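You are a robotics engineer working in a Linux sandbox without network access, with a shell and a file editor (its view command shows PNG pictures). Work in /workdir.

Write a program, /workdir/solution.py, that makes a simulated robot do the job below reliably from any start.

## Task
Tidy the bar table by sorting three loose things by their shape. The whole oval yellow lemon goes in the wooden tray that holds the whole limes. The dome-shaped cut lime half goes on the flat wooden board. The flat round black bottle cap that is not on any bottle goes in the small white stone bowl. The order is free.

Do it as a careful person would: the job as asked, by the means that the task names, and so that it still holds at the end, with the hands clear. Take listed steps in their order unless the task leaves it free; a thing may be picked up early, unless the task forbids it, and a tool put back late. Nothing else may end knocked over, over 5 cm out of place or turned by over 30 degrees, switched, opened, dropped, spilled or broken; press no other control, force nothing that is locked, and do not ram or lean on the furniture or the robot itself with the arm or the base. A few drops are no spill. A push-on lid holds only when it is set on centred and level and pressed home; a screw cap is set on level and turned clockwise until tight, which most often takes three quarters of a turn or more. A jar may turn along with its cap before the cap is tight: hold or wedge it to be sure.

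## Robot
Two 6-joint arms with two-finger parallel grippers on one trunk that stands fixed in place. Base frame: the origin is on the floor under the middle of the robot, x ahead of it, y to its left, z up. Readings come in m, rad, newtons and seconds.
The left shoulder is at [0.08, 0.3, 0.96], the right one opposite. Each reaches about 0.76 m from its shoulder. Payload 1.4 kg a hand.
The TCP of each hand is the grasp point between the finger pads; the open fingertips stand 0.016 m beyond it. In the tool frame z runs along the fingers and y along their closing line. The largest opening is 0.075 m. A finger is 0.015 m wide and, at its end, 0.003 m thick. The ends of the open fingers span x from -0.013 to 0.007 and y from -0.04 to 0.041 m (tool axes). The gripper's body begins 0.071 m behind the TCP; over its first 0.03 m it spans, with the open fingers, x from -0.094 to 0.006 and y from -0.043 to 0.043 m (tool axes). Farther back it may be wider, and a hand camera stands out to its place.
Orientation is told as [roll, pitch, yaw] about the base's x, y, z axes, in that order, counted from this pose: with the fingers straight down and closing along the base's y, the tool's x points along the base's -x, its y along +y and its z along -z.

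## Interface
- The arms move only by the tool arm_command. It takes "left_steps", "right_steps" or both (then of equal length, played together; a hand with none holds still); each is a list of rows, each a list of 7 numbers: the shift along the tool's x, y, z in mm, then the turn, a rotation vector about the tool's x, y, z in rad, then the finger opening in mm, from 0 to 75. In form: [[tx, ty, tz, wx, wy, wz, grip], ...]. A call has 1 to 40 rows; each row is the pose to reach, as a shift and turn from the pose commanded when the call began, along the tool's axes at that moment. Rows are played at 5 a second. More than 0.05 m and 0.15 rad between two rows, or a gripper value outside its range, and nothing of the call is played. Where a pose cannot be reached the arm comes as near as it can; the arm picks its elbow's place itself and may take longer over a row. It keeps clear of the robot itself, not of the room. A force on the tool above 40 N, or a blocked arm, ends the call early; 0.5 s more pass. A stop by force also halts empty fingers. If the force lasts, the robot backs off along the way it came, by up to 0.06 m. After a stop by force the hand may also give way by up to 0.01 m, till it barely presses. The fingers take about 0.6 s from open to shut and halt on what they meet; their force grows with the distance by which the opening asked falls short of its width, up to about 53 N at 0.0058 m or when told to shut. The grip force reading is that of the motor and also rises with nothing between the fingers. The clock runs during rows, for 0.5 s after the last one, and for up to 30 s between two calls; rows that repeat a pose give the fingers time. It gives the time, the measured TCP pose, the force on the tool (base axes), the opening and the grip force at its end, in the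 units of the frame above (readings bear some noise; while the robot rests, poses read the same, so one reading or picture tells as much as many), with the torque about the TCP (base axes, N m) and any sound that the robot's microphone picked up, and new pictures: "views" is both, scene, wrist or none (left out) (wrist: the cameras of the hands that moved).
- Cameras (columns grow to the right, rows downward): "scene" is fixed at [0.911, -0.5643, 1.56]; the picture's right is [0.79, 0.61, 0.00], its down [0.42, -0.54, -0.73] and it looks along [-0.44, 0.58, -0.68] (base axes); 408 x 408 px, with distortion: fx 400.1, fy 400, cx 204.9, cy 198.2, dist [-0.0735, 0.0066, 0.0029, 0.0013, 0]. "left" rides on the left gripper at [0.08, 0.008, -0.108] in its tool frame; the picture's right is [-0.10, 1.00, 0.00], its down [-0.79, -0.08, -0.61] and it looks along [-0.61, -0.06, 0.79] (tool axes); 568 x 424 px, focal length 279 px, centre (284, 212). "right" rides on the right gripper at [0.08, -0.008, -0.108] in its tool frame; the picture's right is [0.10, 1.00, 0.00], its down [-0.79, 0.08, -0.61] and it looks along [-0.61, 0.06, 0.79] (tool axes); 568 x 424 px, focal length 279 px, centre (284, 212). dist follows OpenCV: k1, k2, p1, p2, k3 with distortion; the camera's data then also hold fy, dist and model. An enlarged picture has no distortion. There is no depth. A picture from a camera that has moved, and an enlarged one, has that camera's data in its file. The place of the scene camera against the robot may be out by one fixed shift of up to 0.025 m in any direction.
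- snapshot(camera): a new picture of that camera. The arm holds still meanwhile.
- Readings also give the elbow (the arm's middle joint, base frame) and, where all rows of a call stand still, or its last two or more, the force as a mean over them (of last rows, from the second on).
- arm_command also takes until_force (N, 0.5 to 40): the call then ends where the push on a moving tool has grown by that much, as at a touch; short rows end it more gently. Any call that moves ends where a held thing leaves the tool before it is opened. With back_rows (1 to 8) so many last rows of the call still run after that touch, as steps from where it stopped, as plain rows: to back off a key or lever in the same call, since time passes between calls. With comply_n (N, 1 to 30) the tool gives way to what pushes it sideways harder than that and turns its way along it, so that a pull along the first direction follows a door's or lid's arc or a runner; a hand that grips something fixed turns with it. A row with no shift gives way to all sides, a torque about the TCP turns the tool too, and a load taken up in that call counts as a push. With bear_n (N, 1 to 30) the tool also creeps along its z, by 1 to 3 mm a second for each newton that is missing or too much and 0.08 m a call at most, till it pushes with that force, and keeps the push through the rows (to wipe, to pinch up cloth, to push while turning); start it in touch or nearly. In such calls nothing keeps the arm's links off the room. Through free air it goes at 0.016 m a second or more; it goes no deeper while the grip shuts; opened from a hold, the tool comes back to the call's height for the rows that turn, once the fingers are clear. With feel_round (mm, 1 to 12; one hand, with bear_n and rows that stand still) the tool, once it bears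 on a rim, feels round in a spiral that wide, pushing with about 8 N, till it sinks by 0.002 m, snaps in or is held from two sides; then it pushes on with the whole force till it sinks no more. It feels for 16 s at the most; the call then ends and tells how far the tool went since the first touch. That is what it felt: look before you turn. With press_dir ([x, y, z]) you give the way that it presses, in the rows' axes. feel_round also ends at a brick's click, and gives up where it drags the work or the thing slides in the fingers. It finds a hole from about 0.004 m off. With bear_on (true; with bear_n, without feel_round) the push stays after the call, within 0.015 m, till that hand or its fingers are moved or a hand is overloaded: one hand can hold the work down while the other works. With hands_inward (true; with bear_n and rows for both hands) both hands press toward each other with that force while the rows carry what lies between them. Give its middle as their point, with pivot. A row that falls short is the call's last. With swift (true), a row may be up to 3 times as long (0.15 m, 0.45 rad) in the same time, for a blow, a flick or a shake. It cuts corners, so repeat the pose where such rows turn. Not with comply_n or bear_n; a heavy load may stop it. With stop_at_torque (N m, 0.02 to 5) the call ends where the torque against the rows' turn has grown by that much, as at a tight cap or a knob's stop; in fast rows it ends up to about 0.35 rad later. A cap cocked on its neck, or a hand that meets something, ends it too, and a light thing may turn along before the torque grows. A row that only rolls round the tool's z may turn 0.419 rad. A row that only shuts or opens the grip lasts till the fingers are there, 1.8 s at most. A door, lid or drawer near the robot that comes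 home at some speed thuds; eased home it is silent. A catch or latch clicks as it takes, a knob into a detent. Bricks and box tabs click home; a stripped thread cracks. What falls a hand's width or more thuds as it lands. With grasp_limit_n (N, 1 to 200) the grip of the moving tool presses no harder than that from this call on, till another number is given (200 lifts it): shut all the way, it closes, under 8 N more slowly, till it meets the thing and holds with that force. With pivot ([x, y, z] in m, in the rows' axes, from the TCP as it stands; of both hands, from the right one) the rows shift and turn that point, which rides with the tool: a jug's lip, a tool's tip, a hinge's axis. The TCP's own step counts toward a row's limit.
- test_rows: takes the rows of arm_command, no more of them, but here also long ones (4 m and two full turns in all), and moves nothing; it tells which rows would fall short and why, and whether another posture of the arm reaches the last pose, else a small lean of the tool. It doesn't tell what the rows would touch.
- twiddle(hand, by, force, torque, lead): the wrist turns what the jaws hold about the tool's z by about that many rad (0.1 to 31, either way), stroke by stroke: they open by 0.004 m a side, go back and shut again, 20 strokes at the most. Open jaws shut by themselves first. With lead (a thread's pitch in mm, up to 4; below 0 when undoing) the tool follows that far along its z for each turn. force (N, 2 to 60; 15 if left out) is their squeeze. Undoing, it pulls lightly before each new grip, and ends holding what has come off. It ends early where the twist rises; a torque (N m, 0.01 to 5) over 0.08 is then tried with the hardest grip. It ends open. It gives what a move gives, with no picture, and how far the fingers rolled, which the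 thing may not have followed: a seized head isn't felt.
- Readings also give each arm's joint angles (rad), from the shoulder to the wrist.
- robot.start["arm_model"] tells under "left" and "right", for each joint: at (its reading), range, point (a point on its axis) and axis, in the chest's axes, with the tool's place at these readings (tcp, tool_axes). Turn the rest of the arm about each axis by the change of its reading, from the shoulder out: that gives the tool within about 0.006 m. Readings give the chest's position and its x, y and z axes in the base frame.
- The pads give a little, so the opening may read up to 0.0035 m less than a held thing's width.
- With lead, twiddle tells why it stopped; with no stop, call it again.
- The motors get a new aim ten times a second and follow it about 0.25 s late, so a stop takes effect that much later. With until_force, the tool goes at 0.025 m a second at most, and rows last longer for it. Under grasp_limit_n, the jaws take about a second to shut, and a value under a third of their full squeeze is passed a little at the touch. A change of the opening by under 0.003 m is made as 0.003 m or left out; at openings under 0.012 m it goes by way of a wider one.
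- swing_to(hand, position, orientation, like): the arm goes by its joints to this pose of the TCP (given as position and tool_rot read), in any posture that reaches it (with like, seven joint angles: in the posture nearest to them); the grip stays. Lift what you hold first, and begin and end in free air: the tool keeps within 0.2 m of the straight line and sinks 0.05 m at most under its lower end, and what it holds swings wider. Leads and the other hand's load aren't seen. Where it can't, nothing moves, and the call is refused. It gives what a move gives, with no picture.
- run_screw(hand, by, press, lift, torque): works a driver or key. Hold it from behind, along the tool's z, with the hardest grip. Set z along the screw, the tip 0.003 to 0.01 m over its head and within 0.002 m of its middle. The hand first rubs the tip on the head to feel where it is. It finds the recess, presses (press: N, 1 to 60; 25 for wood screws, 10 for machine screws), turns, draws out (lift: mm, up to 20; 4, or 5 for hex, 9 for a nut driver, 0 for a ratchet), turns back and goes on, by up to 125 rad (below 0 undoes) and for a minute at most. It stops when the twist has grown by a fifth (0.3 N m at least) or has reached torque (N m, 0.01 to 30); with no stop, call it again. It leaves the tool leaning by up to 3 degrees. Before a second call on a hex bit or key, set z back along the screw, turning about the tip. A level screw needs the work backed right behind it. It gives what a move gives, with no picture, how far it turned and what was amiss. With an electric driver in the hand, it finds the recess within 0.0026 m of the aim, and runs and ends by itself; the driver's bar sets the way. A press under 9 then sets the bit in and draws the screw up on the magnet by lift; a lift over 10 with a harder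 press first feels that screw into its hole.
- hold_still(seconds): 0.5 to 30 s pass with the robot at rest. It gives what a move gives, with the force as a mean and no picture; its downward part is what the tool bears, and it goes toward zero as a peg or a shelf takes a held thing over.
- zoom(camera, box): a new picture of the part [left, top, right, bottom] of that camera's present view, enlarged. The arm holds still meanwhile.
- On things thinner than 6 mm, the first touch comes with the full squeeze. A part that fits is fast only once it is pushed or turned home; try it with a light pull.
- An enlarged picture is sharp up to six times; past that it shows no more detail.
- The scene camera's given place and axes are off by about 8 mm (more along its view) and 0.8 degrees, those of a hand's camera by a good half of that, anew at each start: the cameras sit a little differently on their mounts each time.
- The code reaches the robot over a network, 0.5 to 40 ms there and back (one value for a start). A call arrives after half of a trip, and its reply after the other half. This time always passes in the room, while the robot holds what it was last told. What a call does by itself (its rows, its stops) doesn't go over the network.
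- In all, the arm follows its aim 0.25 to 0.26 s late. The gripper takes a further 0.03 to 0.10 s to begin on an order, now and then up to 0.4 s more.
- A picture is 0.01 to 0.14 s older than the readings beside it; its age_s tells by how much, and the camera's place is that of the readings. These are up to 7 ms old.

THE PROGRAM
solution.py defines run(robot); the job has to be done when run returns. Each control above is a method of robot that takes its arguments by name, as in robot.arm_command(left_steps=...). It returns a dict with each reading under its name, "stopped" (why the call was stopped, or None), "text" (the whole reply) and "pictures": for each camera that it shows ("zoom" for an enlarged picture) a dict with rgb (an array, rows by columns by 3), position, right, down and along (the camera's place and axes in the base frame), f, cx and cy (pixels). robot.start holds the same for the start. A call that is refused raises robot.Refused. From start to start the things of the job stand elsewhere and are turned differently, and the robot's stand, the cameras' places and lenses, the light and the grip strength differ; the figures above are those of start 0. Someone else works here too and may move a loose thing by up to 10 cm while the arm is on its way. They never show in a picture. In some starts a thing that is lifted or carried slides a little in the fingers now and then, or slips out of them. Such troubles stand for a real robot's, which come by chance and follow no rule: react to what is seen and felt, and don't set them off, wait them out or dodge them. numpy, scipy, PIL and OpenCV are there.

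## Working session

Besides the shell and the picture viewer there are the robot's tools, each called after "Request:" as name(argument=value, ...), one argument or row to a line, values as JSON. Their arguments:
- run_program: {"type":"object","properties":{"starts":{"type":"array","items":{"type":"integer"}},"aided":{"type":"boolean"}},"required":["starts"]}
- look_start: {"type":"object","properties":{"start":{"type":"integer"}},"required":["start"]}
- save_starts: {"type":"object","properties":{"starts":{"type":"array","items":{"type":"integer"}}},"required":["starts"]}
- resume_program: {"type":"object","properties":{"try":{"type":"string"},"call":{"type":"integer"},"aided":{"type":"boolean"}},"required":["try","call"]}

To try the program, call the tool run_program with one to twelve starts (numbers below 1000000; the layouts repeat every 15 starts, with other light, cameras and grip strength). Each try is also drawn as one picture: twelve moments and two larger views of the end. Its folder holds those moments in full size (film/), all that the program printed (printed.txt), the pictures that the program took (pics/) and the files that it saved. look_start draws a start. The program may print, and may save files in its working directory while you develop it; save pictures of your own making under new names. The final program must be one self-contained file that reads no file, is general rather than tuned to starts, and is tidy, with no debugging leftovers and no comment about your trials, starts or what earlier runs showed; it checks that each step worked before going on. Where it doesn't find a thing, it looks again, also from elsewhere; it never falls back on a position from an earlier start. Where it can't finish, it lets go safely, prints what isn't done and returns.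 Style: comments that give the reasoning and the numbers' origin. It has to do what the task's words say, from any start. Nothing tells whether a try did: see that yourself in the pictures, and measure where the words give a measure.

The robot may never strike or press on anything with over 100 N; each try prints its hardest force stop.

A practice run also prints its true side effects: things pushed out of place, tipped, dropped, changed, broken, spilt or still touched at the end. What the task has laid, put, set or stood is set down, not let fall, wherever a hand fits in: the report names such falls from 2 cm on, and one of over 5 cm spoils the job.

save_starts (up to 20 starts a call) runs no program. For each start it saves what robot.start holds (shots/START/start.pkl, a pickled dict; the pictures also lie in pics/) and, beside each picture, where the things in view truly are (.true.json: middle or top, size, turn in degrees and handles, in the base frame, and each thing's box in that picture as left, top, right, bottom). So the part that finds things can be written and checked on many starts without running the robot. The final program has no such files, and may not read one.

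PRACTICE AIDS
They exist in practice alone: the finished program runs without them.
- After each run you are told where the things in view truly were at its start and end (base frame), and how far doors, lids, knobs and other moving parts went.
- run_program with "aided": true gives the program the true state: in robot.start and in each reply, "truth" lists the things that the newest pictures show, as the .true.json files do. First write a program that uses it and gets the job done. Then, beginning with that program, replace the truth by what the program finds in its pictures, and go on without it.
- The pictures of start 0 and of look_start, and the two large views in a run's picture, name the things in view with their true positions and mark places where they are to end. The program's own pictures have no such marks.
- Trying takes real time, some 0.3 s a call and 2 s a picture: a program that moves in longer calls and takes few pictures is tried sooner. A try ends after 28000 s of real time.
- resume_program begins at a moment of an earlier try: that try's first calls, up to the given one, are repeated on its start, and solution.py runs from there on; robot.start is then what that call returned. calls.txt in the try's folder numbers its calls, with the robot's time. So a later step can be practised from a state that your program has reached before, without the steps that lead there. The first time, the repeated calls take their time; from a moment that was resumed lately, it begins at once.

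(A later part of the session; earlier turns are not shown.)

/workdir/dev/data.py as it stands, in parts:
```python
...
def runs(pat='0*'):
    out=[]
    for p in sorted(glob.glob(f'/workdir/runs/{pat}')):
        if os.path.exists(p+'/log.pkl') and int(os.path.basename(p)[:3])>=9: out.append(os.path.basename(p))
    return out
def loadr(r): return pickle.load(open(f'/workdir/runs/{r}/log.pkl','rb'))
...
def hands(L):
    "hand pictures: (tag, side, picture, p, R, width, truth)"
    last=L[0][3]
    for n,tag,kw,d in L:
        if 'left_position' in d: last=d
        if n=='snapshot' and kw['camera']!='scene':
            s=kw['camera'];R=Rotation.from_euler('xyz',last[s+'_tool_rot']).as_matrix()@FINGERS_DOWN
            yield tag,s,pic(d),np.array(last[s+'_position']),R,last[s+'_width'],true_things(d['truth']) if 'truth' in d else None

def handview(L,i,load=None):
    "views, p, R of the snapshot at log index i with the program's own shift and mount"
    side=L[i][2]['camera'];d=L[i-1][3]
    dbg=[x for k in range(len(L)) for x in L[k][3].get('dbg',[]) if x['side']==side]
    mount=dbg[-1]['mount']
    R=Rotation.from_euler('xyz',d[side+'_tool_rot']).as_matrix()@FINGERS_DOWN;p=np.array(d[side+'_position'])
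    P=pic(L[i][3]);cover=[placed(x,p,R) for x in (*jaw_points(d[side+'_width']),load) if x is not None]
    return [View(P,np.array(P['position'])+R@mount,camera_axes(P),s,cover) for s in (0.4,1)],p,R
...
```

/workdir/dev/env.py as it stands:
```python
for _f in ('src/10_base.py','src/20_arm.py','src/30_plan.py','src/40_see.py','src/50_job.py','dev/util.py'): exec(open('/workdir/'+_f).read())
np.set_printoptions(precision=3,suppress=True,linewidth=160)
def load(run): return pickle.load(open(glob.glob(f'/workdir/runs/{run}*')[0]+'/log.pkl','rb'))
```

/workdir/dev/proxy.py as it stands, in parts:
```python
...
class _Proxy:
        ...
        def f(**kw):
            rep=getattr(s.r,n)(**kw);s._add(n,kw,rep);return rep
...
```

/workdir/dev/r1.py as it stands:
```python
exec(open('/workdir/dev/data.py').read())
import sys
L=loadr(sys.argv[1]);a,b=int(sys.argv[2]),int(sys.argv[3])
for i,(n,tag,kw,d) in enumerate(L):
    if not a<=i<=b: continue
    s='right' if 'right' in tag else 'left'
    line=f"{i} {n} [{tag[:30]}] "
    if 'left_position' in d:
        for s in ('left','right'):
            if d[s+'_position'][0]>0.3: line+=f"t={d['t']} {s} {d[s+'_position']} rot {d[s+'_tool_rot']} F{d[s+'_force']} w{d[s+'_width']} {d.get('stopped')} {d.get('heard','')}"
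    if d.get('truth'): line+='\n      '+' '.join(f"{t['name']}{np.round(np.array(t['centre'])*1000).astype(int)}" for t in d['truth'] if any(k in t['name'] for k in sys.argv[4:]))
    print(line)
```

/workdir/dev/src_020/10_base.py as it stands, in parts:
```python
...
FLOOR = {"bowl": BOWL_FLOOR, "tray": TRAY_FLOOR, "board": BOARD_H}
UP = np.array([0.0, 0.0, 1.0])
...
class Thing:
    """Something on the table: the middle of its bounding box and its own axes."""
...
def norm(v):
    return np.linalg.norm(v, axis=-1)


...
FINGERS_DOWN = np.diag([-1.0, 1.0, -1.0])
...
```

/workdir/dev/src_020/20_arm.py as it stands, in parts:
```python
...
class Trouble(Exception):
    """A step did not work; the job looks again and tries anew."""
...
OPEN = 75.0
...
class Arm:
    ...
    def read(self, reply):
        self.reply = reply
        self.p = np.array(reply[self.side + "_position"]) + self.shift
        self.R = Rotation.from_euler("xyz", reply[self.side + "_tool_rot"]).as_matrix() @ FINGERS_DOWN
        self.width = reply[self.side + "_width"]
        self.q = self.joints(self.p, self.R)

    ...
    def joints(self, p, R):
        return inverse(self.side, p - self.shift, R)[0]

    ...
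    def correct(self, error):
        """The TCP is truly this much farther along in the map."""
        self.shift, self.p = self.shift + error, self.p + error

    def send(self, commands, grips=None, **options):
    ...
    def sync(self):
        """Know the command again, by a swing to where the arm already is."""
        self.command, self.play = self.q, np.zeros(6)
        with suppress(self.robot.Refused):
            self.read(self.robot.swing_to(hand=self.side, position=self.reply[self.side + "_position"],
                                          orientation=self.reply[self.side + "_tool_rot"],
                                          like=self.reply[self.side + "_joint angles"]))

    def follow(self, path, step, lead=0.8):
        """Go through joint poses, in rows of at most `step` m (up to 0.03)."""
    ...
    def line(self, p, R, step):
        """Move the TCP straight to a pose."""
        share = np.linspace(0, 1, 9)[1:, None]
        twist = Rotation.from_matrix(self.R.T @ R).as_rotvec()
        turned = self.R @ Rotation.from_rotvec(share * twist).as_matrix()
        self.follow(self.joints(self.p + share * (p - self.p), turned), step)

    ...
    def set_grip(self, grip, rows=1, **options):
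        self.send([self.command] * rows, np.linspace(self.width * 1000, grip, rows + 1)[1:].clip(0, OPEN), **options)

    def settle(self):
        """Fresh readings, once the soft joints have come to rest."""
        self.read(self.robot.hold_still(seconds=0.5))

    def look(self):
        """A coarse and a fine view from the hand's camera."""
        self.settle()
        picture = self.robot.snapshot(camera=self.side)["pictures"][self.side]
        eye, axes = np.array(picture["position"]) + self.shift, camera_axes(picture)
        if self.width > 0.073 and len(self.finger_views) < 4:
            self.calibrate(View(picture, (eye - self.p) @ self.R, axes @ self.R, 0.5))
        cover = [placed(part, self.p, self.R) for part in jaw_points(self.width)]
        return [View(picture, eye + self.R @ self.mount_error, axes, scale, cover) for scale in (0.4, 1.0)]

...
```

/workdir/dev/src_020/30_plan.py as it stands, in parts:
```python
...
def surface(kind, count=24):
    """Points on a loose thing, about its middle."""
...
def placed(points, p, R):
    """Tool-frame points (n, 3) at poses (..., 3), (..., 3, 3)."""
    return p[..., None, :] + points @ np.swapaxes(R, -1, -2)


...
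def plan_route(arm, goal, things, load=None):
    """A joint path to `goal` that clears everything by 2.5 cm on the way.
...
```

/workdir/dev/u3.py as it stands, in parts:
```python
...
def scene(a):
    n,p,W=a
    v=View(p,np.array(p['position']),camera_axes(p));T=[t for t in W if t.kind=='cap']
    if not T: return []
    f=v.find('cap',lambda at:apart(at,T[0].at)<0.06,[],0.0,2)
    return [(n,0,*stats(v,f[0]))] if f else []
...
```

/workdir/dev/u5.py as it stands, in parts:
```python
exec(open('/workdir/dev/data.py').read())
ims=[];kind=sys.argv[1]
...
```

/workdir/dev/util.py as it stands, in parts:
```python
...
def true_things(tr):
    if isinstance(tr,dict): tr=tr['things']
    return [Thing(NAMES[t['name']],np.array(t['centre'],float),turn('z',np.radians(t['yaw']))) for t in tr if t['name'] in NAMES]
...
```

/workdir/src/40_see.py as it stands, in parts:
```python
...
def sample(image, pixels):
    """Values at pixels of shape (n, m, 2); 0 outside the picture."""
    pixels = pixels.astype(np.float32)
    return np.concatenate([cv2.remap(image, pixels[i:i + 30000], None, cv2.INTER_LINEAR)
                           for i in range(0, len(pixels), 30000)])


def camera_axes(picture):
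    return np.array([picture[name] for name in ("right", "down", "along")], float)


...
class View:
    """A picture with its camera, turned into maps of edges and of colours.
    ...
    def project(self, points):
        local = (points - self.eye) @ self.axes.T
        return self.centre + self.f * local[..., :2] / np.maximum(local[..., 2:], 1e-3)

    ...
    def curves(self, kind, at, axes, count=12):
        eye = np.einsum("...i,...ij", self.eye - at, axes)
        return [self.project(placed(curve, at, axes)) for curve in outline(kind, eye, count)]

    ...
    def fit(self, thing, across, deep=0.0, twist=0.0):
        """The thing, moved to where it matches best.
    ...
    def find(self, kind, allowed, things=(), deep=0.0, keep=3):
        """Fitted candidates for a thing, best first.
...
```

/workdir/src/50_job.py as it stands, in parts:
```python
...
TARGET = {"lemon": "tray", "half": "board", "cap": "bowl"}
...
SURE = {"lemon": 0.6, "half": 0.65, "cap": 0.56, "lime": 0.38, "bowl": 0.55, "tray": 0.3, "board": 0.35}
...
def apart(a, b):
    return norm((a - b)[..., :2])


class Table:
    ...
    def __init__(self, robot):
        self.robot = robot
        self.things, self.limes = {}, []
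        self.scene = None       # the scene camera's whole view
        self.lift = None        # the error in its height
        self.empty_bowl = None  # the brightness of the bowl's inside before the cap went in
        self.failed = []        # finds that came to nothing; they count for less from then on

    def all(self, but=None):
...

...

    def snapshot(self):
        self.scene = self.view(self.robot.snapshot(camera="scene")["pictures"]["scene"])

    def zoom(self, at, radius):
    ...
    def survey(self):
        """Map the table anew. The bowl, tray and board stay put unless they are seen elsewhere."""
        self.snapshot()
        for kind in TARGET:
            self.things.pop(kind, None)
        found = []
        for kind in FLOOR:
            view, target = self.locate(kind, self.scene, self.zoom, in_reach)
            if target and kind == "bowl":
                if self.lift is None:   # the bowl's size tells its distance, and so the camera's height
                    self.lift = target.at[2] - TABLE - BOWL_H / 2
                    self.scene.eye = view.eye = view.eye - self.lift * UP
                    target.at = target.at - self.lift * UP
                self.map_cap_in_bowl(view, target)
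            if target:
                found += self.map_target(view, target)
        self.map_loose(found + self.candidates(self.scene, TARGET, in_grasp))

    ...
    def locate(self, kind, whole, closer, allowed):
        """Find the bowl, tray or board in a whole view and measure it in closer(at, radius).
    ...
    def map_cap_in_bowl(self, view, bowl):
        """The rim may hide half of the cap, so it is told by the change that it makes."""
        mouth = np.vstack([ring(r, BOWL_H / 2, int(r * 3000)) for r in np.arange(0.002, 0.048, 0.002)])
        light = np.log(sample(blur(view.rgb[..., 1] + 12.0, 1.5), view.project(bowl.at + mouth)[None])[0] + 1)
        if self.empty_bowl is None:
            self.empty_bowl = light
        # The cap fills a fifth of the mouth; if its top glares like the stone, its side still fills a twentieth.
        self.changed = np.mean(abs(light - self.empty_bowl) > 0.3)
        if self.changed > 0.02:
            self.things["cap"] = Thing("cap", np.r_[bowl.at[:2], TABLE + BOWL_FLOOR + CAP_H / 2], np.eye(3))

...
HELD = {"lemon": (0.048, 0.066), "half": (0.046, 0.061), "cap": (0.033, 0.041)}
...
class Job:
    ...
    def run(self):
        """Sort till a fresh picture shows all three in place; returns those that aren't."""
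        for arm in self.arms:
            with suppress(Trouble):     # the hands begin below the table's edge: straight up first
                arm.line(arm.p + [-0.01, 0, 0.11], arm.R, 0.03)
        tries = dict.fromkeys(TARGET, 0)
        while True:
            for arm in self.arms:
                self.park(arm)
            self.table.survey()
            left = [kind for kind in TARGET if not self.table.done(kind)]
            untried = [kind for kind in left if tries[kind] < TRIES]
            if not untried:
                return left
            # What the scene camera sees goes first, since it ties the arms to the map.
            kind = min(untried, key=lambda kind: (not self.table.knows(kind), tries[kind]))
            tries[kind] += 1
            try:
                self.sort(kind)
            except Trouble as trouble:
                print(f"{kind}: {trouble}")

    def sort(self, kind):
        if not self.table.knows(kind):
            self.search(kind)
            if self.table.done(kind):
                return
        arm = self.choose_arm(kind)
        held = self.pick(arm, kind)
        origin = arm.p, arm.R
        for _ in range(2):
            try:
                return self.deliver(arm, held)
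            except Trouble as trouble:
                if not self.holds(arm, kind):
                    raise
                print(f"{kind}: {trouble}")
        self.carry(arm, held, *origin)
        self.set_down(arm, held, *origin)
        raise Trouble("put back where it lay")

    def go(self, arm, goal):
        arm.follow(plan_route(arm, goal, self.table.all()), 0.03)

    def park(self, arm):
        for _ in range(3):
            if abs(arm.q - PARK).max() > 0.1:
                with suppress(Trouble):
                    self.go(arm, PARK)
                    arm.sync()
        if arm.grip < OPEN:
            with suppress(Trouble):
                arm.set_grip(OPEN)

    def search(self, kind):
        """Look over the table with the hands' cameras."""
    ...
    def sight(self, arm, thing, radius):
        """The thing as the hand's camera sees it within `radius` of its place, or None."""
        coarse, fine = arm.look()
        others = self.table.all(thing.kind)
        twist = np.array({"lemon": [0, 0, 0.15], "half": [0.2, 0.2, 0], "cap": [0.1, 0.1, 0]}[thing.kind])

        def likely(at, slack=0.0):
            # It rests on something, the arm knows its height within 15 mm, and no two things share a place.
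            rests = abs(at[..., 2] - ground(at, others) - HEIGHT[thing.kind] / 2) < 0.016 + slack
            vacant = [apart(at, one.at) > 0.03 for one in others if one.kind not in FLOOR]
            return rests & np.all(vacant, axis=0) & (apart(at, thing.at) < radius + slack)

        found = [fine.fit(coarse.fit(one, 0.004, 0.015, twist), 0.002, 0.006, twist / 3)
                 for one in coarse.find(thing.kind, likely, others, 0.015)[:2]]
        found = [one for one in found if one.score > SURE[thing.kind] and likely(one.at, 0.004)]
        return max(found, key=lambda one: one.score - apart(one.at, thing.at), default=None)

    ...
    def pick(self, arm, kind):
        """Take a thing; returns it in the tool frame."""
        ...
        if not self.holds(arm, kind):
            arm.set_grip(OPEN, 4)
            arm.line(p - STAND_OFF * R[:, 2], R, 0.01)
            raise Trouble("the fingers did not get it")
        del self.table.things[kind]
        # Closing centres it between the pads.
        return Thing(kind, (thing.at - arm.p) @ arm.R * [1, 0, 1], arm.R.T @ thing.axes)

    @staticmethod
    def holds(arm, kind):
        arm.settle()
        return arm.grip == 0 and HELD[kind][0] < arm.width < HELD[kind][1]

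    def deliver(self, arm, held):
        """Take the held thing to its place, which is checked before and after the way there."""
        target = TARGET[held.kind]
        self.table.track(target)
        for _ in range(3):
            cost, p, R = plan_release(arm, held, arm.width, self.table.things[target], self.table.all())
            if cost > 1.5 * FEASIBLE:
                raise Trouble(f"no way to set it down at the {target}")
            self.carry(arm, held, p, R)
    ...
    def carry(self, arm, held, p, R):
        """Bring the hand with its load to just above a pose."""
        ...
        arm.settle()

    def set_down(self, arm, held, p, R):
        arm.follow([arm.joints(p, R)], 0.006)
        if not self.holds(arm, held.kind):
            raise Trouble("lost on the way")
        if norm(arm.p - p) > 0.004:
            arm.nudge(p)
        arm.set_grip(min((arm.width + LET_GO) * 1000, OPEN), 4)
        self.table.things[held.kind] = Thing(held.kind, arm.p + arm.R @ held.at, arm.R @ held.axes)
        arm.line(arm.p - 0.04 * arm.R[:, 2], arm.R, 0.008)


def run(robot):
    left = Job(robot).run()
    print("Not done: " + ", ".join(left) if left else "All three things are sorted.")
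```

View /workdir/dev/v.png

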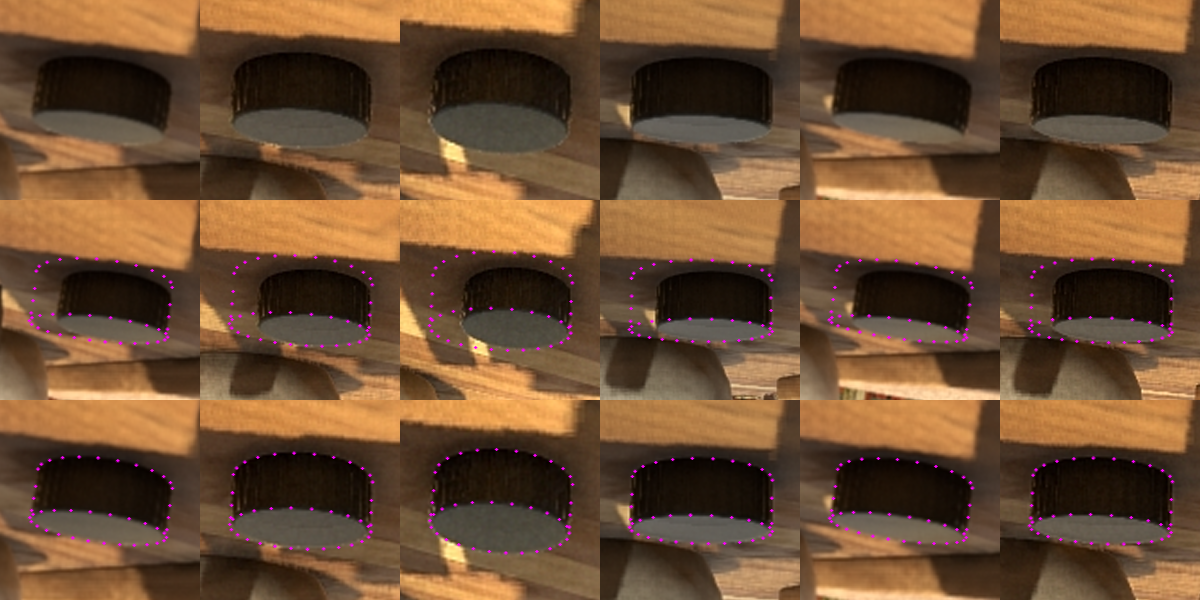

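```bash
cd /workdir; cat > dev/u6.py <<'EOF'
exec(open('/workdir/dev/data.py').read())
KINDS=sys.argv[1].split(',')
def variants(c,f,x,tw):
    yield f.fit(c.fit(x,0.004,0.015,tw),0.002,0.006,tw/3)
    yield f.fit(f.fit(x,0.005,0.025,tw),0.002,0.006,tw/3)
    ray=(x.at-c.eye)/norm(x.at-c.eye)
    yield f.fit(max((f.fit(replace(x,at=x.at+d*ray),0.005,0.008,tw) for d in(-0.016,0,0.016)),key=lambda t:t.score),0.002,0.006,tw/3)
    yield f.fit(max((f.fit(c.fit(replace(x,at=x.at+d*ray),0.004,0.005,tw),0.002,0.006,tw/3) for d in(-0.016,0,0.016)),key=lambda t:t.score),0.002,0.006,tw/3)
def hand(r):
    L=loadr(r);out=[];rng=np.random.default_rng(int(r[9:]))
    for i,(n,tag,kw,d) in enumerate(L):
        if n=='snapshot' and tag.startswith('sight') and d.get('truth'):
            kind=tag.split()[2].split('[')[0]
            T=[t for t in true_things(d['truth']) if t.kind==kind]
            if kind not in KINDS or not T: continue
            try: (c,f),p,R=handview(L,i)
            except IndexError: continue
            T=T[0]
            if apart(p,T.at)>0.13: continue
            tw=np.array({"lemon": [0, 0, 0.15], "half": [0.2, 0.2, 0], "cap": [0.1, 0.1, 0]}[kind])
            F=c.find(kind,lambda at:apart(at,T.at)<0.03,[],0.015)
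            if not F: continue
            V=[];ts=[];t0=time.process_time()
            for v in variants(c,f,F[0],tw): V.append(v);ts.append(time.process_time()-t0);t0=time.process_time()
            b=max(V,key=lambda t:t.score)
            out.append((kind,r,i,b.score,[b.score-v.score for v in V],[norm(b.at-v.at) for v in V],ts))
    return out
import multiprocessing as mp
cv2.setNumThreads(0)
with mp.Pool(2) as P: H=sum(P.map(hand,[r for r in runs() if int(r[:3])>=12],1),[])
for k in KINDS:
    X=[x for x in H if x[0]==k and x[3]>0.6];print(k,len(X),'best score',np.percentile([x[3] for x in X],[0,2,10,50]))
    for j in range(len(X[0][4])):
        print('  ',j,'loss',np.percentile([x[4][j] for x in X],[50,90,98,100]),'mm',np.percentile([1000*x[5][j] for x in X],[50,90,98,100]).round(1),'s',np.mean([x[6][j] for x in X]).round(2))
EOF
time OMP_NUM_THREADS=1 python dev/u6.py cap,half,lemon
```

```text
cap 141 best score [0.749 0.766 0.826 0.928]
   0 loss [0.    0.046 0.172 0.284] mm [ 0.1  5.6 28.1 41.9] s 0.07
   1 loss [0.    0.003 0.007 0.015] mm [0.1 0.4 1.2 3.8] s 0.07
   2 loss [0.    0.002 0.008 0.014] mm [0.1 0.4 0.9 3.6] s 0.15
   3 loss [0.    0.002 0.006 0.013] mm [0.1 0.4 1.  2.9] s 0.26
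half 146 best score [0.74  0.824 0.872 0.963]
   0 loss [0.    0.001 0.003 0.095] mm [0.1 0.3 0.4 8. ] s 0.06
   1 loss [0.    0.001 0.003 0.008] mm [0.1 0.2 0.5 1.6] s 0.06
   2 loss [0.    0.001 0.003 0.004] mm [0.1 0.4 0.6 0.9] s 0.13
   3 loss [0.    0.001 0.004 0.005] mm [0.1 0.2 0.6 1. ] s 0.22
lemon 162 best score [0.706 0.728 0.745 0.841]
   0 loss [0.    0.013 0.063 0.088] mm [ 0.1  5.4  9.9 14.2] s 0.04
   1 loss [0.    0.007 0.031 0.067] mm [ 0.   2.4 10.3 14.4] s 0.05
   2 loss [0.    0.002 0.019 0.043] mm [ 0.   0.4  5.4 10.3] s 0.09
   3 loss [0.    0.001 0.014 0.031] mm [ 0.1  0.3  5.1 10. ] s 0.16
real	2m12.063s
user	4m13.282s
sys	0m2.657s
```

```bash
cd /workdir; python - <<'EOF'
p='src/50_job.py';s=open(p).read()
s=s.replace('''        found = [fine.fit(coarse.fit(one, 0.004, 0.015, twist), 0.002, 0.006, twist / 3)
                 for one in coarse.find(thing.kind, likely, others, 0.015)[:2]]
        found = [one for one in found if one.score > SURE[thing.kind] and likely(one.at, 0.004)]
''','''        found = []
        for guess in coarse.find(thing.kind, likely, others, 0.015)[:2]:
            # The coarse view may take a shadow for a part of it, so the fine one tries other distances too.
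            ray = (guess.at - fine.eye) / norm(guess.at - fine.eye)
            fits = [fine.fit(replace(guess, at=guess.at + far * ray), 0.005, 0.008, twist) for far in (-0.016, 0, 0.016)]
            found.append(fine.fit(max(fits, key=lambda one: one.score), 0.002, 0.006, twist / 3))
        found = [one for one in found if one.score > SURE[thing.kind] and likely(one.at, 0.004)]
''')
open(p,'w').write(s)
EOF
time OMP_NUM_THREADS=1 python dev/u4.py cap,half 1
cat > dev/u7.py <<'EOF'
# how much of a target's outline keeps its edges between the survey's scene picture and later ones
exec(open('/workdir/dev/data.py').read())
def share(a,b,t,d=(0,0)):
    px=np.concatenate(a.curves(t.kind,t.at[None],t.axes[None],40),1)
    A,B=sample(a.soft_edges,px),sample(b.soft_edges,px+d)
    return (A*B).sum()/(A*A).sum()
rng=np.random.default_rng(0);R={k:([],[]) for k in FLOOR}
for r in runs():
    if int(r[:3])<19: continue
    L=loadr(r);lift=float(open(f'runs/{r}/out.txt').readline().split()[3])
    M={k:Thing(k,a,x) for n,t,kw,d in L for y in d.get('dbg',[]) if y['n']=='pick' for k,a,x in y['map'] if k in FLOOR and True}
    for i,(n,tag,kw,d) in enumerate(L):
        for y in d.get('dbg',[]):
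            if y['n']=='pick': M={k:Thing(k,a,x) for k,a,x in y['map'] if k in FLOOR}
        if n=='snapshot' and kw['camera']=='scene':
            p=pic(d);v=View(p,np.array(p['position'])-lift*UP,camera_axes(p))
            if tag.startswith('survey'): a=v
            else:
                t=M[tag.split()[1]];R[t.kind][0].append((round(float(share(a,v,t)),2),r,i))
                for _ in range(20):
                    an=rng.uniform(0,7);m=rng.uniform(0.03,0.1)*np.array([np.cos(an),np.sin(an),0])
                    R[t.kind][1].append(share(a,v,t,a.project(t.at+m)-a.project(t.at)))
for k,(u,m) in R.items(): print(k,len(u),'unmoved',np.percentile([x[0] for x in u],[0,10,50,90]),sorted(u)[:3],'moved',np.percentile(m,[50,75,90,95,99]))
EOF
python dev/u7.py
```

```text
cap 147 score [0.    0.    0.793 0.923] err [0.006 0.012 0.015 0.017] false [0.    0.489 0.578 0.622]
  low [('start55', 109, 0.0, 0.0, 0.32, 0.082), ('start55', 113, 0.0, 0.0, 0.309, 0.057), ('start55', 139, 0, 0, 0, 0), ('start55', 148, 0, 0, 0, 0), ('start55', 158, 0, 0, 0, 0)]
  far [('start30', 89, 0.854, 0.017, 0.0, 0.0), ('start17', 80, 1.057, 0.016, 0.0, 0.0), ('start55', 121, 0.91, 0.015, 0.0, 0.0), ('start51', 90, 0.948, 0.015, 0.486, 0.075)]
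  false [('start49', 88, 1.042, 0.008, 0.622, 0.05), ('start49', 91, 1.011, 0.008, 0.62, 0.048), ('start41', 92, 0.995, 0.003, 0.613, 0.043), ('start48', 89, 0.919, 0.007, 0.575, 0.116), ('start40', 91, 0.9, 0.008, 0.563, 0.06)]
half 146 score [0.74  0.823 0.872 0.962] err [0.006 0.015 0.018 0.02 ] false [0.    0.646 0.807 0.902]
  low [('start35', 46, 0.74, 0.007, 0.0, 0.0), ('start31', 62, 0.806, 0.004, 0.0, 0.0), ('start31', 56, 0.81, 0.005, 0.805, 0.053), ('start31', 59, 0.825, 0.005, 0.784, 0.035), ('start20', 48, 0.83, 0.006, 0.0, 0.0)]
  far [('start40', 47, 1.008, 0.02, 0.699, 0.032), ('start40', 43, 0.974, 0.019, 0.699, 0.033), ('start55', 47, 0.895, 0.019, 0.619, 0.058), ('start55', 51, 0.93, 0.018, 0.637, 0.043)]
  false [('start38', 46, 0.964, 0.005, 0.902, 0.137), ('start32', 60, 1.054, 0.005, 0.839, 0.146), ('start36', 43, 1.029, 0.008, 0.825, 0.135), ('start31', 56, 0.81, 0.005, 0.805, 0.053), ('start31', 59, 0.825, 0.005, 0.784, 0.035)]
bowl 22 unmoved [0.52  0.651 0.915 1.   ] [(0.52, '020_start47', 110), (0.61, '020_start56', 117), (0.65, '020_start48', 103)] moved [-0.017  0.072  0.161  0.21   0.301]
tray 26 unmoved [0.2  0.63 0.87 0.99] [(0.2, '020_start54', 33), (0.32, '020_start46', 32), (0.62, '020_start55', 31)] moved [0.054 0.153 0.242 0.28  0.392]
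board 26 unmoved [0.49 0.62 0.85 0.99] [(0.49, '020_start54', 68), (0.5, '020_start46', 70), (0.61, '020_start51', 69)] moved [0.066 0.15  0.267 0.332 0.422]
real	1m50.325s
user	3m34.169s
sys	0m1.369s
```

```bash
cd /workdir; cat > dev/u8.py <<'EOF'
# the held thing in the tool frame (by the readings) and the opening, through each carry
exec(open('/workdir/dev/data.py').read())
for r in sorted(sum([runs(p) for p in sys.argv[1:]],[])):
    L=loadr(r)
    for i,(n,tag,kw,d) in enumerate(L):
        if d.get('stopped'): print(r,i,'STOP',d['stopped'])
        for x in d.get('dbg',[]):
            if x['n']!='pick': continue
            kind=x['r'][0];s=x['side'];rows=[]
            for k in range(i-1,len(L)):
                e=L[k][3]
                if k>i and L[k][1].startswith('set_grip'): break
                if s+'_position' not in e or not e.get('truth'): continue
                T=[t for t in true_things(e['truth']) if t.kind==kind]
                if not T: continue
                R=Rotation.from_euler('xyz',e[s+'_tool_rot']).as_matrix()@FINGERS_DOWN
                rows.append(np.r_[(T[0].at-e[s+'_position'])@R,e[s+'_width']]*1000)
            rows=np.array(rows)
            if len(rows)>1:
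                dw=np.ptp(rows[:,3]);dd=rows[-1,:3]-rows[0,:3]
                if dw>0.7 or norm(dd)>9: print(r,kind,'width',rows[:,3],'shift in tool',np.round(dd))
EOF
python dev/u8.py '01[2-9]*' '020*'; grep -h -i "slip\|slid" runs/0*/calls.txt | head
```

```text
013_start16 lemon width [54.5 53.3 53.3 53.3 53.3 53.3] shift in tool [2. 4. 1.]
013_start19 half width [54.3 53.6 53.6 53.6 53.6] shift in tool [ 1. -2.  2.]
013_start23 lemon width [54.8 53.6 53.6 53.6 53.6 53.6] shift in tool [11. -0.  6.]
013_start27 half width [54.3 53.6 53.6 53.6 53.6] shift in tool [-1. -7. -1.]
015_start30 lemon width [55.  55.  54.1 54.  54.  54. ] shift in tool [2. 3. 2.]
015_start31 lemon width [53.7 53.2 52.8 53.  53.  53. ] shift in tool [2. 5. 1.]
015_start34 lemon width [54.6 54.6 53.4 53.4 53.4 53.4] shift in tool [-1.  5.  0.]
015_start37 lemon width [54.4 54.4 53.  53.  53.  53. ] shift in tool [ 1. -1. -3.]
015_start40 half width [54.  54.  53.8 53.8 53.8 53.8] shift in tool [-6. -7. -0.]
015_start44 lemon width [55. 55. 55. 55. 55. 55. 55.] shift in tool [16.  4.  2.]
015_start44 half width [54.  53.6 53.2 53.2 53.2 53.2 53.2] shift in tool [ 1.  6. -3.]
020_start45 half width [53.  52.7 53.  53.  52.7 52.7 52.7] shift in tool [ 1. -9.  1.]
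020_start46 half width [54.6 53.8 53.8 53.8 53.8 53.8] shift in tool [-1. -3.  1.]
020_start53 cap width [37.8 37.8 36.7 36.7 36.7 36.7 36.7] shift in tool [ 0. -3. -3.]
020_start55 half width [53. 53. 53. 53. 53. 53.] shift in tool [-6. -7. -2.]
```

```bash
cd /workdir; python - <<'EOF'
p='src/50_job.py';s=open(p).read()
def rep(a,b):
    global s
    assert s.count(a)==1,(s.count(a),a)
    s=s.replace(a,b)
rep('''        self.scene = None       # the scene camera's whole view
''','''        self.scene = None       # the scene camera's whole view at the last survey
''')
rep('''    def snapshot(self):
        self.scene = self.view(self.robot.snapshot(camera="scene")["pictures"]["scene"])
''','''    def snapshot(self):
        return self.view(self.robot.snapshot(camera="scene")["pictures"]["scene"])
''')
rep('''        self.snapshot()
        for kind in TARGET:
''','''        self.scene = self.snapshot()
        for kind in TARGET:
''')
rep('''        self.snapshot()
        old = self.things[kind]
        view, new = self.locate(kind, self.scene, self.zoom, lambda at: apart(at, old.at) < 0.12)
        # The arm hides a part of it, so a new place has to match clearly better than the old.
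''','''        old, scene = self.things[kind], self.snapshot()
        pixels = np.concatenate(scene.curves(kind, old.at[None], old.axes[None], 40), 1)
        before, now = sample(self.scene.soft_edges, pixels), sample(scene.soft_edges, pixels)
        if np.sum(before * now) >= 0.4 * np.sum(before**2):     # the arm seldom hides over half of its edges
            return False
        view, new = self.locate(kind, scene, self.zoom, lambda at: apart(at, old.at) < 0.12)
        # In case it does, a new place has to match clearly better than the old.
''')
rep('''        self.changed = np.mean(abs(light - self.empty_bowl) > 0.3)
        if self.changed > 0.02:
''','''        self.changed = np.mean(abs(light - self.empty_bowl) > 0.3)
        if self.changed > 0.02:
''')
rep('''            except Trouble as trouble:
                print(f"{kind}: {trouble}")

    def sort''','''            except (Trouble, self.robot.Refused) as trouble:
                print(f"{kind}: {trouble}")

    def sort''')
a=s.index("        held = self.pick(arm, kind)\n");b=s.index("    def go(self")
s=s[:a]+'''        held = self.pick(arm, kind)
        origin = arm.p, arm.R
        for _ in range(2):
            try:
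                return self.deliver(arm, held)
            except (Trouble, self.robot.Refused) as trouble:
                if not arm.holds():
                    raise Trouble("it has slipped out of the fingers") from trouble
                print(f"{kind}: {trouble}")
        self.put_back(arm, held, *origin)
        raise Trouble("put back on the table")

'''+s[b:]
rep('''    def park(self, arm):
        for _ in range(3):
''','''    def park(self, arm):
        if arm.grip == 0:       # nothing may be carried off the table
            with suppress(Trouble):
                arm.set_grip(OPEN, 4)
        for _ in range(3):
''')
rep('''        if not self.holds(arm, kind):
            arm.set_grip(OPEN, 4)''','''        if not arm.holds(*HELD[kind]):
            arm.set_grip(OPEN, 4)''')
rep('''    @staticmethod
    def holds(arm, kind):
        arm.settle()
        return arm.grip == 0 and HELD[kind][0] < arm.width < HELD[kind][1]

''','')
rep('''        if not self.holds(arm, held.kind):
            raise Trouble("lost on the way")''','''        if not arm.holds():
            raise Trouble("lost on the way")''')
rep('''        arm.line(arm.p - 0.04 * arm.R[:, 2], arm.R, 0.008)
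''','''        arm.line(arm.p - 0.04 * arm.R[:, 2], arm.R, 0.008)

    def put_back(self, arm, held, p, R):
        """Set the held thing down where it was taken, or else straight below; parking then lets go."""
        try:
            self.carry(arm, held, p, R)
            self.set_down(arm, held, p, R)
        except Trouble:
            if arm.holds():     # slowly, so that a touch stops it softly
                arm.line(np.r_[arm.p[:2], p[2]], arm.R, 0.003)
''')
open(p,'w').write(s)
p='src/20_arm.py';s=open(p).read()
rep('''        self.shift, self.p = self.shift + error, self.p + error
''','''        # The scene camera is off by 25 + 8 mm and 0.8 degrees; the map's heights are true.
        if norm((self.shift + error)[:2]) > 0.065 or abs((self.shift + error)[2]) > 0.025:
            raise Trouble("the cameras disagree")
        self.shift, self.p = self.shift + error, self.p + error
''')
rep('''    def look(self):''','''    def holds(self, least=0.008, most=0.07):
        """Whether the fingers are shut on something of such a width."""
        self.settle()
        return self.grip == 0 and least < self.width < most

    def look(self):''')
open(p,'w').write(s)
EOF
cat runs/01[2-9]*/out.txt runs/020*/out.txt | grep -a sight | grep -av "\-96\|\-89" | python -c "
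import sys,re,numpy as np
v=np.array([list(map(int,re.search(r'shift \[(.*?)\]',l)[1].split())) for l in sys.stdin]);print(np.percentile(np.hypot(v[:,0],v[:,1]),[50,90,99,100]))"; sed -n '/def sort/,/def search/p' src/50_job.py
```

```text
[14.14213562 26.30589288 41.53376667 57.56735186]
    def sort(self, kind):
        if not self.table.knows(kind):
            self.search(kind)
            if self.table.done(kind):
                return
        arm = self.choose_arm(kind)
        held = self.pick(arm, kind)
        origin = arm.p, arm.R
        for _ in range(2):
            try:
                return self.deliver(arm, held)
            except (Trouble, self.robot.Refused) as trouble:
                if not arm.holds():
                    raise Trouble("it has slipped out of the fingers") from trouble
                print(f"{kind}: {trouble}")
        self.put_back(arm, held, *origin)
        raise Trouble("put back on the table")

    def go(self, arm, goal):
        arm.follow(plan_route(arm, goal, self.table.all()), 0.03)

    def park(self, arm):
        if arm.grip == 0:       # nothing may be carried off the table
            with suppress(Trouble):
                arm.set_grip(OPEN, 4)
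        for _ in range(3):
            if abs(arm.q - PARK).max() > 0.1:
                with suppress(Trouble):
                    self.go(arm, PARK)
                    arm.sync()
        if arm.grip < OPEN:
            with suppress(Trouble):
                arm.set_grip(OPEN)

    def search(self, kind):grep: warning: stray \ before -
```

```bash
cd /workdir; python - <<'EOF'
p='src/50_job.py';s=open(p).read()
s=s.replace('''                    raise Trouble("it has slipped out of the fingers") from trouble
''','''                    raise
''')
open(p,'w').write(s)
EOF
cat > dev/f_slip.py <<'EOF'
# fault test: each kind is let fall once, at a random moment of its carry
_dropped=set();_carry=Job.carry
def _c(s,arm,held,p,R):
    if held.kind in _dropped: return _carry(s,arm,held,p,R)
    _dropped.add(held.kind)
    load=placed(surface(held.kind,12),held.at,held.axes)
    path=plan_route(arm,arm.joints(p,R),s.table.all(),load)[:-1]
    k=np.random.default_rng(int(abs(p[0])*1e6)).integers(1,22)
    arm.follow(path[:k],0.015);print('INJECT slip',held.kind,k,np.round(arm.p,3))
    arm.set_grip(min(arm.width*1000+8,75),1);arm.settle();arm.set_grip(0);arm.sync()
    raise Trouble('left the tool')
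Job.carry=_c
EOF
cat > dev/b.sh <<'EOF'
#!/bin/bash
cd /workdir; cat src/10_base.py src/30_plan.py src/40_see.py src/20_arm.py src/50_job.py > final.py
if [ "$1" = final ]; then cp final.py solution.py; else cat final.py "$@" dev/trace.py dev/proxy.py > solution.py; fi
python -c "exec(open('solution.py').read())"
EOF
dev/b.sh dev/f_slip.py
```

```text
(no output)
```

Request:
run_program(
  starts=[54],
  aided=true,
)

```text
start 54: the program ran to its end; ended at 387 s after 229 calls; force stops 0; side effects: none; picture: runs/021_start54/film.png
truly, at the start (base frame, m): lemon middle [0.493, -0.021, 0.928], turned 157.0 degrees; wooden fruit tray middle [0.7, -0.18, 0.917], turned 0.0 degrees; lime half middle [0.498, 0.09, 0.913], turned 11.0 degrees; wooden board middle [0.717, 0.26, 0.911], turned -180.0 degrees; whiskey cap middle [0.59, 0.005, 0.907], turned -70.0 degrees; white mortar middle [0.755, -0.002, 0.925], turned -179.0 degrees; lime middle [0.629, -0.213, 0.929], turned -82.0 degrees; lime middle [0.631, -0.138, 0.929], turned -92.0 degrees; lime middle [0.699, -0.215, 0.929], turned -82.0 degrees; lime middle [0.701, -0.14, 0.929], turned -92.0 degrees; tongs middle [0.795, -0.415, 0.915], turned -86.0 degrees
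truly, at the end (base frame, m): lemon middle [0.775, -0.202, 0.932], turned -145.0 degrees; wooden fruit tray middle [0.7, -0.18, 0.917], turned 0.0 degrees; lime half middle [0.538, 0.089, 0.915], turned 5.0 degrees; wooden board middle [0.717, 0.26, 0.911], turned -180.0 degrees; whiskey cap middle [0.73, -0.01, 0.919], turned -52.0 degrees; white mortar middle [0.755, -0.002, 0.925], turned -179.0 degrees
```

```bash
cd /workdir; cut -c1-200 runs/021_start54/out.txt | grep -av "plan_\|confirm"; python dev/r1.py 021_start54 225 229 half | tail -3;  python - <<'EOF'
exec(open('/workdir/dev/data.py').read())
L=loadr('021_start54')
print([ (t['centre'],t['tilt']) for t in L[-1][3]['truth'] if t['name']=='lime half'],[ (t['centre'],t['tilt']) for n,g,k,d in L[-6:] for t in d.get('truth',[]) if t['name']=='lime half'])
EOF
```

```text
 11 survey lift 0.022 changed 0.000 [bowl[748  -5 924]@0.93 tray[ 691 -182  917]@0.56 board[712 256 911]@0.66 half[495  89 913]@1.03 lemon[485 -21 928]@0.92 cap[584   3 907]@0.78 lime[ 693 -144  929]@
 15 sight lemon[493 -22 931]@0.93 off [8 0 3] up [0. 0.] p [ 471  -24 1022] shift [0 0 0]
 20 sight lemon[484 -20 925]@0.95 off [-1  1 -3] up [0. 0.] p [463 -21 989] shift [-8  1 -3]
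 24 sight lemon[485 -20 929]@0.93 off [0 0 1] up [0. 0.] p [475 -18 954] shift [-7  0  0]
 27 sight lemon[486 -21 926]@0.85 off [ 1  0 -2] up [0. 0.] p [483 -21 934] shift [-7  0 -1]
 30 sight lemon[484 -19 929]@0.85 off [-1  2  1] up [0. 0.] p [483 -18 935] shift [-7  0  0]
 33 sight lemon[485 -20 928]@0.84 off [0 0 0] up [0. 0.] p [483 -20 934] shift [-6 -2 -1]
 34 set_grip right p [482 -21 934] w 0.0536 F [-8. -6.  1.]
 35 pick lemon[-2  0  7]@0.00 w 0.0536
 36 track False tray[ 691 -182  917]@0.56
INJECT slip lemon 11 [ 0.597 -0.072  0.985]
 38 set_grip right p [597 -72 986] w 0.0616 F [-2. -2. -2.]
 40 set_grip right p [601 -70 993] w 0.0 F [-4. -1. -2.]
 41 sync SHORT
lemon: left the tool
 43 set_grip right p [601 -69 993] w 0.0749 F [1. 1. 0.]
 49 survey lift 0.022 changed 0.000 [bowl[748  -5 924]@0.94 tray[ 691 -182  917]@0.55 board[713 255 911]@0.74 half[495  89 913]@1.03 lemon[602   0 928]@0.92 cap[563  42 907]@0.70 lime[ 693 -144  929]@
 52 sight half[491  87 912]@1.01 off [-4 -2 -1] up [-0.  3.] p [469 100 977] shift [-8  1 -3]
 56 sight half[493  90 914]@1.01 off [-1  1  1] up [-0.  2.] p [479  98 945] shift [-4  3 -3]
 59 sight half[494  89 913]@1.00 off [0 0 0] up [-0.  3.] p [489  91 920] shift [-3  2 -3]
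 60 set_grip left p [490  91 921] w 0.0536 F [-7.  3.  1.]
 61 pick half[-1  0  9]@0.00 w 0.0536
 62 track False board[713 255 911]@0.74
INJECT slip half 4 [0.515 0.106 0.954]
 64 set_grip left p [516 107 954] w 0.0616 F [1. 0. 0.]
 66 set_grip left p [517 107 955] w 0.0 F [ 0. -1.  1.]
 67 sync SHORT
half: left the tool
 69 set_grip left p [517 106 956] w 0.0749 F [-1.  1. -0.]
 75 survey lift 0.022 changed 0.000 [bowl[748  -6 924]@0.95 tray[ 691 -182  917]@0.55 board[713 255 911]@0.74 lemon[602   0 928]@0.93 cap[563  44 907]@0.63 lime[ 693 -144  929]@0.93 lime[ 621 -214  92
 78 sight cap[568  42 906]@0.86 off [ 5 -2 -1] up [-1. -0.] p [509  60 958] shift [-6 -2 -1]
 82 sight cap[555  45 910]@1.02 off [-7  1  3] up [ 1. -0.] p [535  51 935] shift [-11   0   0]
 85 sight cap[564  44 906]@0.92 off [ 2  0 -1] up [ 2. -1.] p [554  47 923] shift [-4  0 -2]
 88 sight cap[562  44 907]@0.89 off [0 0 0] up [ 2. -0.] p [556  48 922] shift [-5  0 -1]
 91 sight cap[561  45 907]@0.93 off [-1  1  0] up [ 2. -0.] p [553  48 921] shift [-5  0 -1]
 94 sight cap[561  45 907]@0.98 off [-1  1  0] up [ 2. -1.] p [553  47 921] shift [-4 -2 -1]
 95 set_grip right p [555  46 919] w 0.0372 F [2. 3. 2.]
 96 pick cap[ 5  0 13]@0.00 w 0.0372
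 97 track False bowl[748  -6 924]@0.95
INJECT slip cap 13 [0.637 0.026 0.996]
 99 set_grip right p [636  27 997] w 0.0452 F [-0. -1.  0.]
101 set_grip right p [636  27 998] w 0.0 F [-4. -4. -2.]
102 sync SHORT
cap: left the tool
104 set_grip right p [635  27 998] w 0.0749 F [ 0. -1.  0.]
110 survey lift 0.022 changed 0.000 [bowl[748  -5 924]@0.94 tray[ 691 -182  917]@0.55 board[713 255 911]@0.75 lemon[602   0 928]@0.95 lime[ 693 -144  929]@0.93 lime[ 621 -214  929]@0.92 lime[ 624 -141
113 sight lemon[600   1 928]@0.74 off [-2  0  0] up [0. 0.] p [557  -5 974] shift [-3 -2 -1]
117 sight lemon[609  -1 925]@0.70 off [ 7 -2 -3] up [0. 0.] p [582  -2 951] shift [-1 -3 -1]
120 sight lemon[606   4 926]@0.64 off [ 3  4 -2] up [0. 0.] p [597  -1 930] shift [-7 -1  2]
123 sight lemon[598   0 930]@0.71 off [-4  0  2] up [0. 0.] p [599   1 934] shift [-11  -5   4]
126 sight lemon[605   3 928]@0.64 off [3 2 0] up [0. 0.] p [598  -1 925] shift [-6 -4  2]
129 sight lemon[600  -1 928]@0.71 off [-2 -1  0] up [0. 0.] p [599  -1 934] shift [-9 -7  2]
130 set_grip right p [601   2 934] w 0.0543 F [10.  6.  2.]
131 pick lemon[3 0 5]@0.00 w 0.0543
132 track False tray[ 691 -182  917]@0.55
136 locate None
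136 track False tray[ 691 -182  917]@0.55
139 set_grip right p [ 760 -203  953] w 0.0703 F [3. 1. 0.]
143 set_grip right p [ 135 -514  999] w 0.0749 F [0. 0. 0.]
147 survey lift 0.022 changed 0.000 [bowl[748  -5 924]@0.94 tray[ 691 -182  917]@0.49 board[713 255 911]@0.74 lemon[ 765 -206  934]@0.95 cap[647  41 907]@0.70 lime[ 693 -144  929]@0.93 lime[ 621 -214 
150 sight cap[643  37 910]@1.03 off [-3 -3  3] up [1. 0.] p [596  15 955] shift [-7 -6  2]
154 sight cap[649  38 907]@0.95 off [ 2 -2  0] up [-1. -0.] p [620  27 930] shift [-4 -3 -1]
157 sight cap[647  41 907]@0.96 off [0 0 0] up [2. 1.] p [637  37 921] shift [-6  0 -2]
160 sight cap[646  41 908]@0.94 off [0 0 1] up [-0. -0.] p [639  38 916] shift [-6 -1 -1]
161 set_grip right p [640  38 915] w 0.0372 F [4. 3. 3.]
162 pick cap[ 2  0 11]@0.00 w 0.0372
163 track False bowl[748  -5 924]@0.94
166 track False bowl[748  -5 924]@0.94
169 set_grip right p [712 -17 961] w 0.0528 F [-2. -0.  1.]
173 set_grip right p [ 134 -509  995] w 0.0749 F [0. 0. 0.]
177 survey lift 0.022 changed 0.080 [bowl[748  -5 924]@0.97 tray[ 691 -182  917]@0.50 board[712 256 911]@0.67 cap[747  -6 917]@0.00 lemon[ 765 -206  934]@0.95 lime[ 693 -144  929]@0.93 lime[ 621 -214 
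180 complete [bowl[748  -5 924]@0.97 tray[ 691 -182  917]@0.50 board[712 256 911]@0.67 cap[747  -6 917]@0.00 lemon[ 765 -206  934]@0.95 half[701 883 913]@0.70 lime[ 693 -144  929]@0.93 lime[ 621 -214 
half: neither arm can take it there
186 survey lift 0.022 changed 0.080 [bowl[748  -5 924]@0.97 tray[ 691 -182  917]@0.50 board[713 255 911]@0.73 cap[748  -6 917]@0.00 lemon[ 765 -206  934]@0.95 lime[ 693 -144  929]@0.93 lime[ 621 -214 
189 complete [bowl[748  -5 924]@0.97 tray[ 691 -182  917]@0.50 board[713 255 911]@0.73 cap[748  -6 917]@0.00 lemon[ 765 -206  934]@0.95 half[673 932 913]@0.73 lime[ 693 -144  929]@0.93 lime[ 621 -214 
half: neither arm can take it there
195 survey lift 0.022 changed 0.079 [bowl[748  -5 924]@0.97 tray[ 691 -182  917]@0.50 board[713 255 911]@0.74 cap[748  -6 917]@0.00 lemon[ 765 -206  934]@0.95 lime[ 693 -144  929]@0.93 lime[ 621 -214 
198 complete [bowl[748  -5 924]@0.97 tray[ 691 -182  917]@0.50 board[713 255 911]@0.74 cap[748  -6 917]@0.00 lemon[ 765 -206  934]@0.95 lime[ 693 -144  929]@0.93 lime[ 621 -214  929]@0.92 lime[ 624 -1
201 complete [bowl[748  -5 924]@0.97 tray[ 691 -182  917]@0.50 board[713 255 911]@0.74 cap[748  -6 917]@0.00 lemon[ 765 -206  934]@0.95 half[ 725 -645  913]@0.72 lime[ 693 -144  929]@0.93 lime[ 621 -2
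half: neither arm can take it there
207 survey lift 0.022 changed 0.079 [bowl[748  -5 924]@0.97 tray[ 691 -182  917]@0.50 board[713 255 911]@0.76 cap[748  -6 917]@0.00 lemon[ 765 -206  934]@0.95 lime[ 693 -144  929]@0.93 lime[ 621 -214 
210 complete [bowl[748  -5 924]@0.97 tray[ 691 -182  917]@0.50 board[713 255 911]@0.76 cap[748  -6 917]@0.00 lemon[ 765 -206  934]@0.95 lime[ 693 -144  929]@0.93 lime[ 621 -214  929]@0.92 lime[ 624 -1
213 complete [bowl[748  -5 924]@0.97 tray[ 691 -182  917]@0.50 board[713 255 911]@0.76 cap[748  -6 917]@0.00 lemon[ 765 -206  934]@0.95 lime[ 693 -144  929]@0.93 lime[ 621 -214  929]@0.92 lime[ 624 -1
216 complete [bowl[748  -5 924]@0.97 tray[ 691 -182  917]@0.50 board[713 255 911]@0.76 cap[748  -6 917]@0.00 lemon[ 765 -206  934]@0.95 lime[ 693 -144  929]@0.93 lime[ 621 -214  929]@0.92 lime[ 624 -1
221 complete [bowl[748  -5 924]@0.97 tray[ 691 -182  917]@0.50 board[713 255 911]@0.76 cap[748  -6 917]@0.00 lemon[ 765 -206  934]@0.95 lime[ 693 -144  929]@0.93 lime[ 621 -214  929]@0.92 lime[ 624 -1
224 complete [bowl[748  -5 924]@0.97 tray[ 691 -182  917]@0.50 board[713 255 911]@0.76 cap[748  -6 917]@0.00 lemon[ 765 -206  934]@0.95 half[588 313 913]@0.77 lime[ 693 -144  929]@0.93 lime[ 621 -214 
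230 survey lift 0.022 changed 0.080 [bowl[748  -5 924]@0.97 tray[ 691 -182  917]@0.50 board[713 255 911]@0.75 cap[748  -6 917]@0.00 lemon[ 765 -206  934]@0.95 lime[ 693 -144  929]@0.93 lime[ 621 -214 
Not done: half
      lime half[538  89 915]
229 zoom [survey ] 
      lime half[538  89 915]
[([0.538, 0.089, 0.915], 35)] [([0.538, 0.089, 0.915], 35), ([0.538, 0.089, 0.915], 35), ([0.538, 0.089, 0.915], 35), ([0.538, 0.089, 0.915], 35), ([0.538, 0.089, 0.915], 35), ([0.538, 0.089, 0.915], 35)]
```

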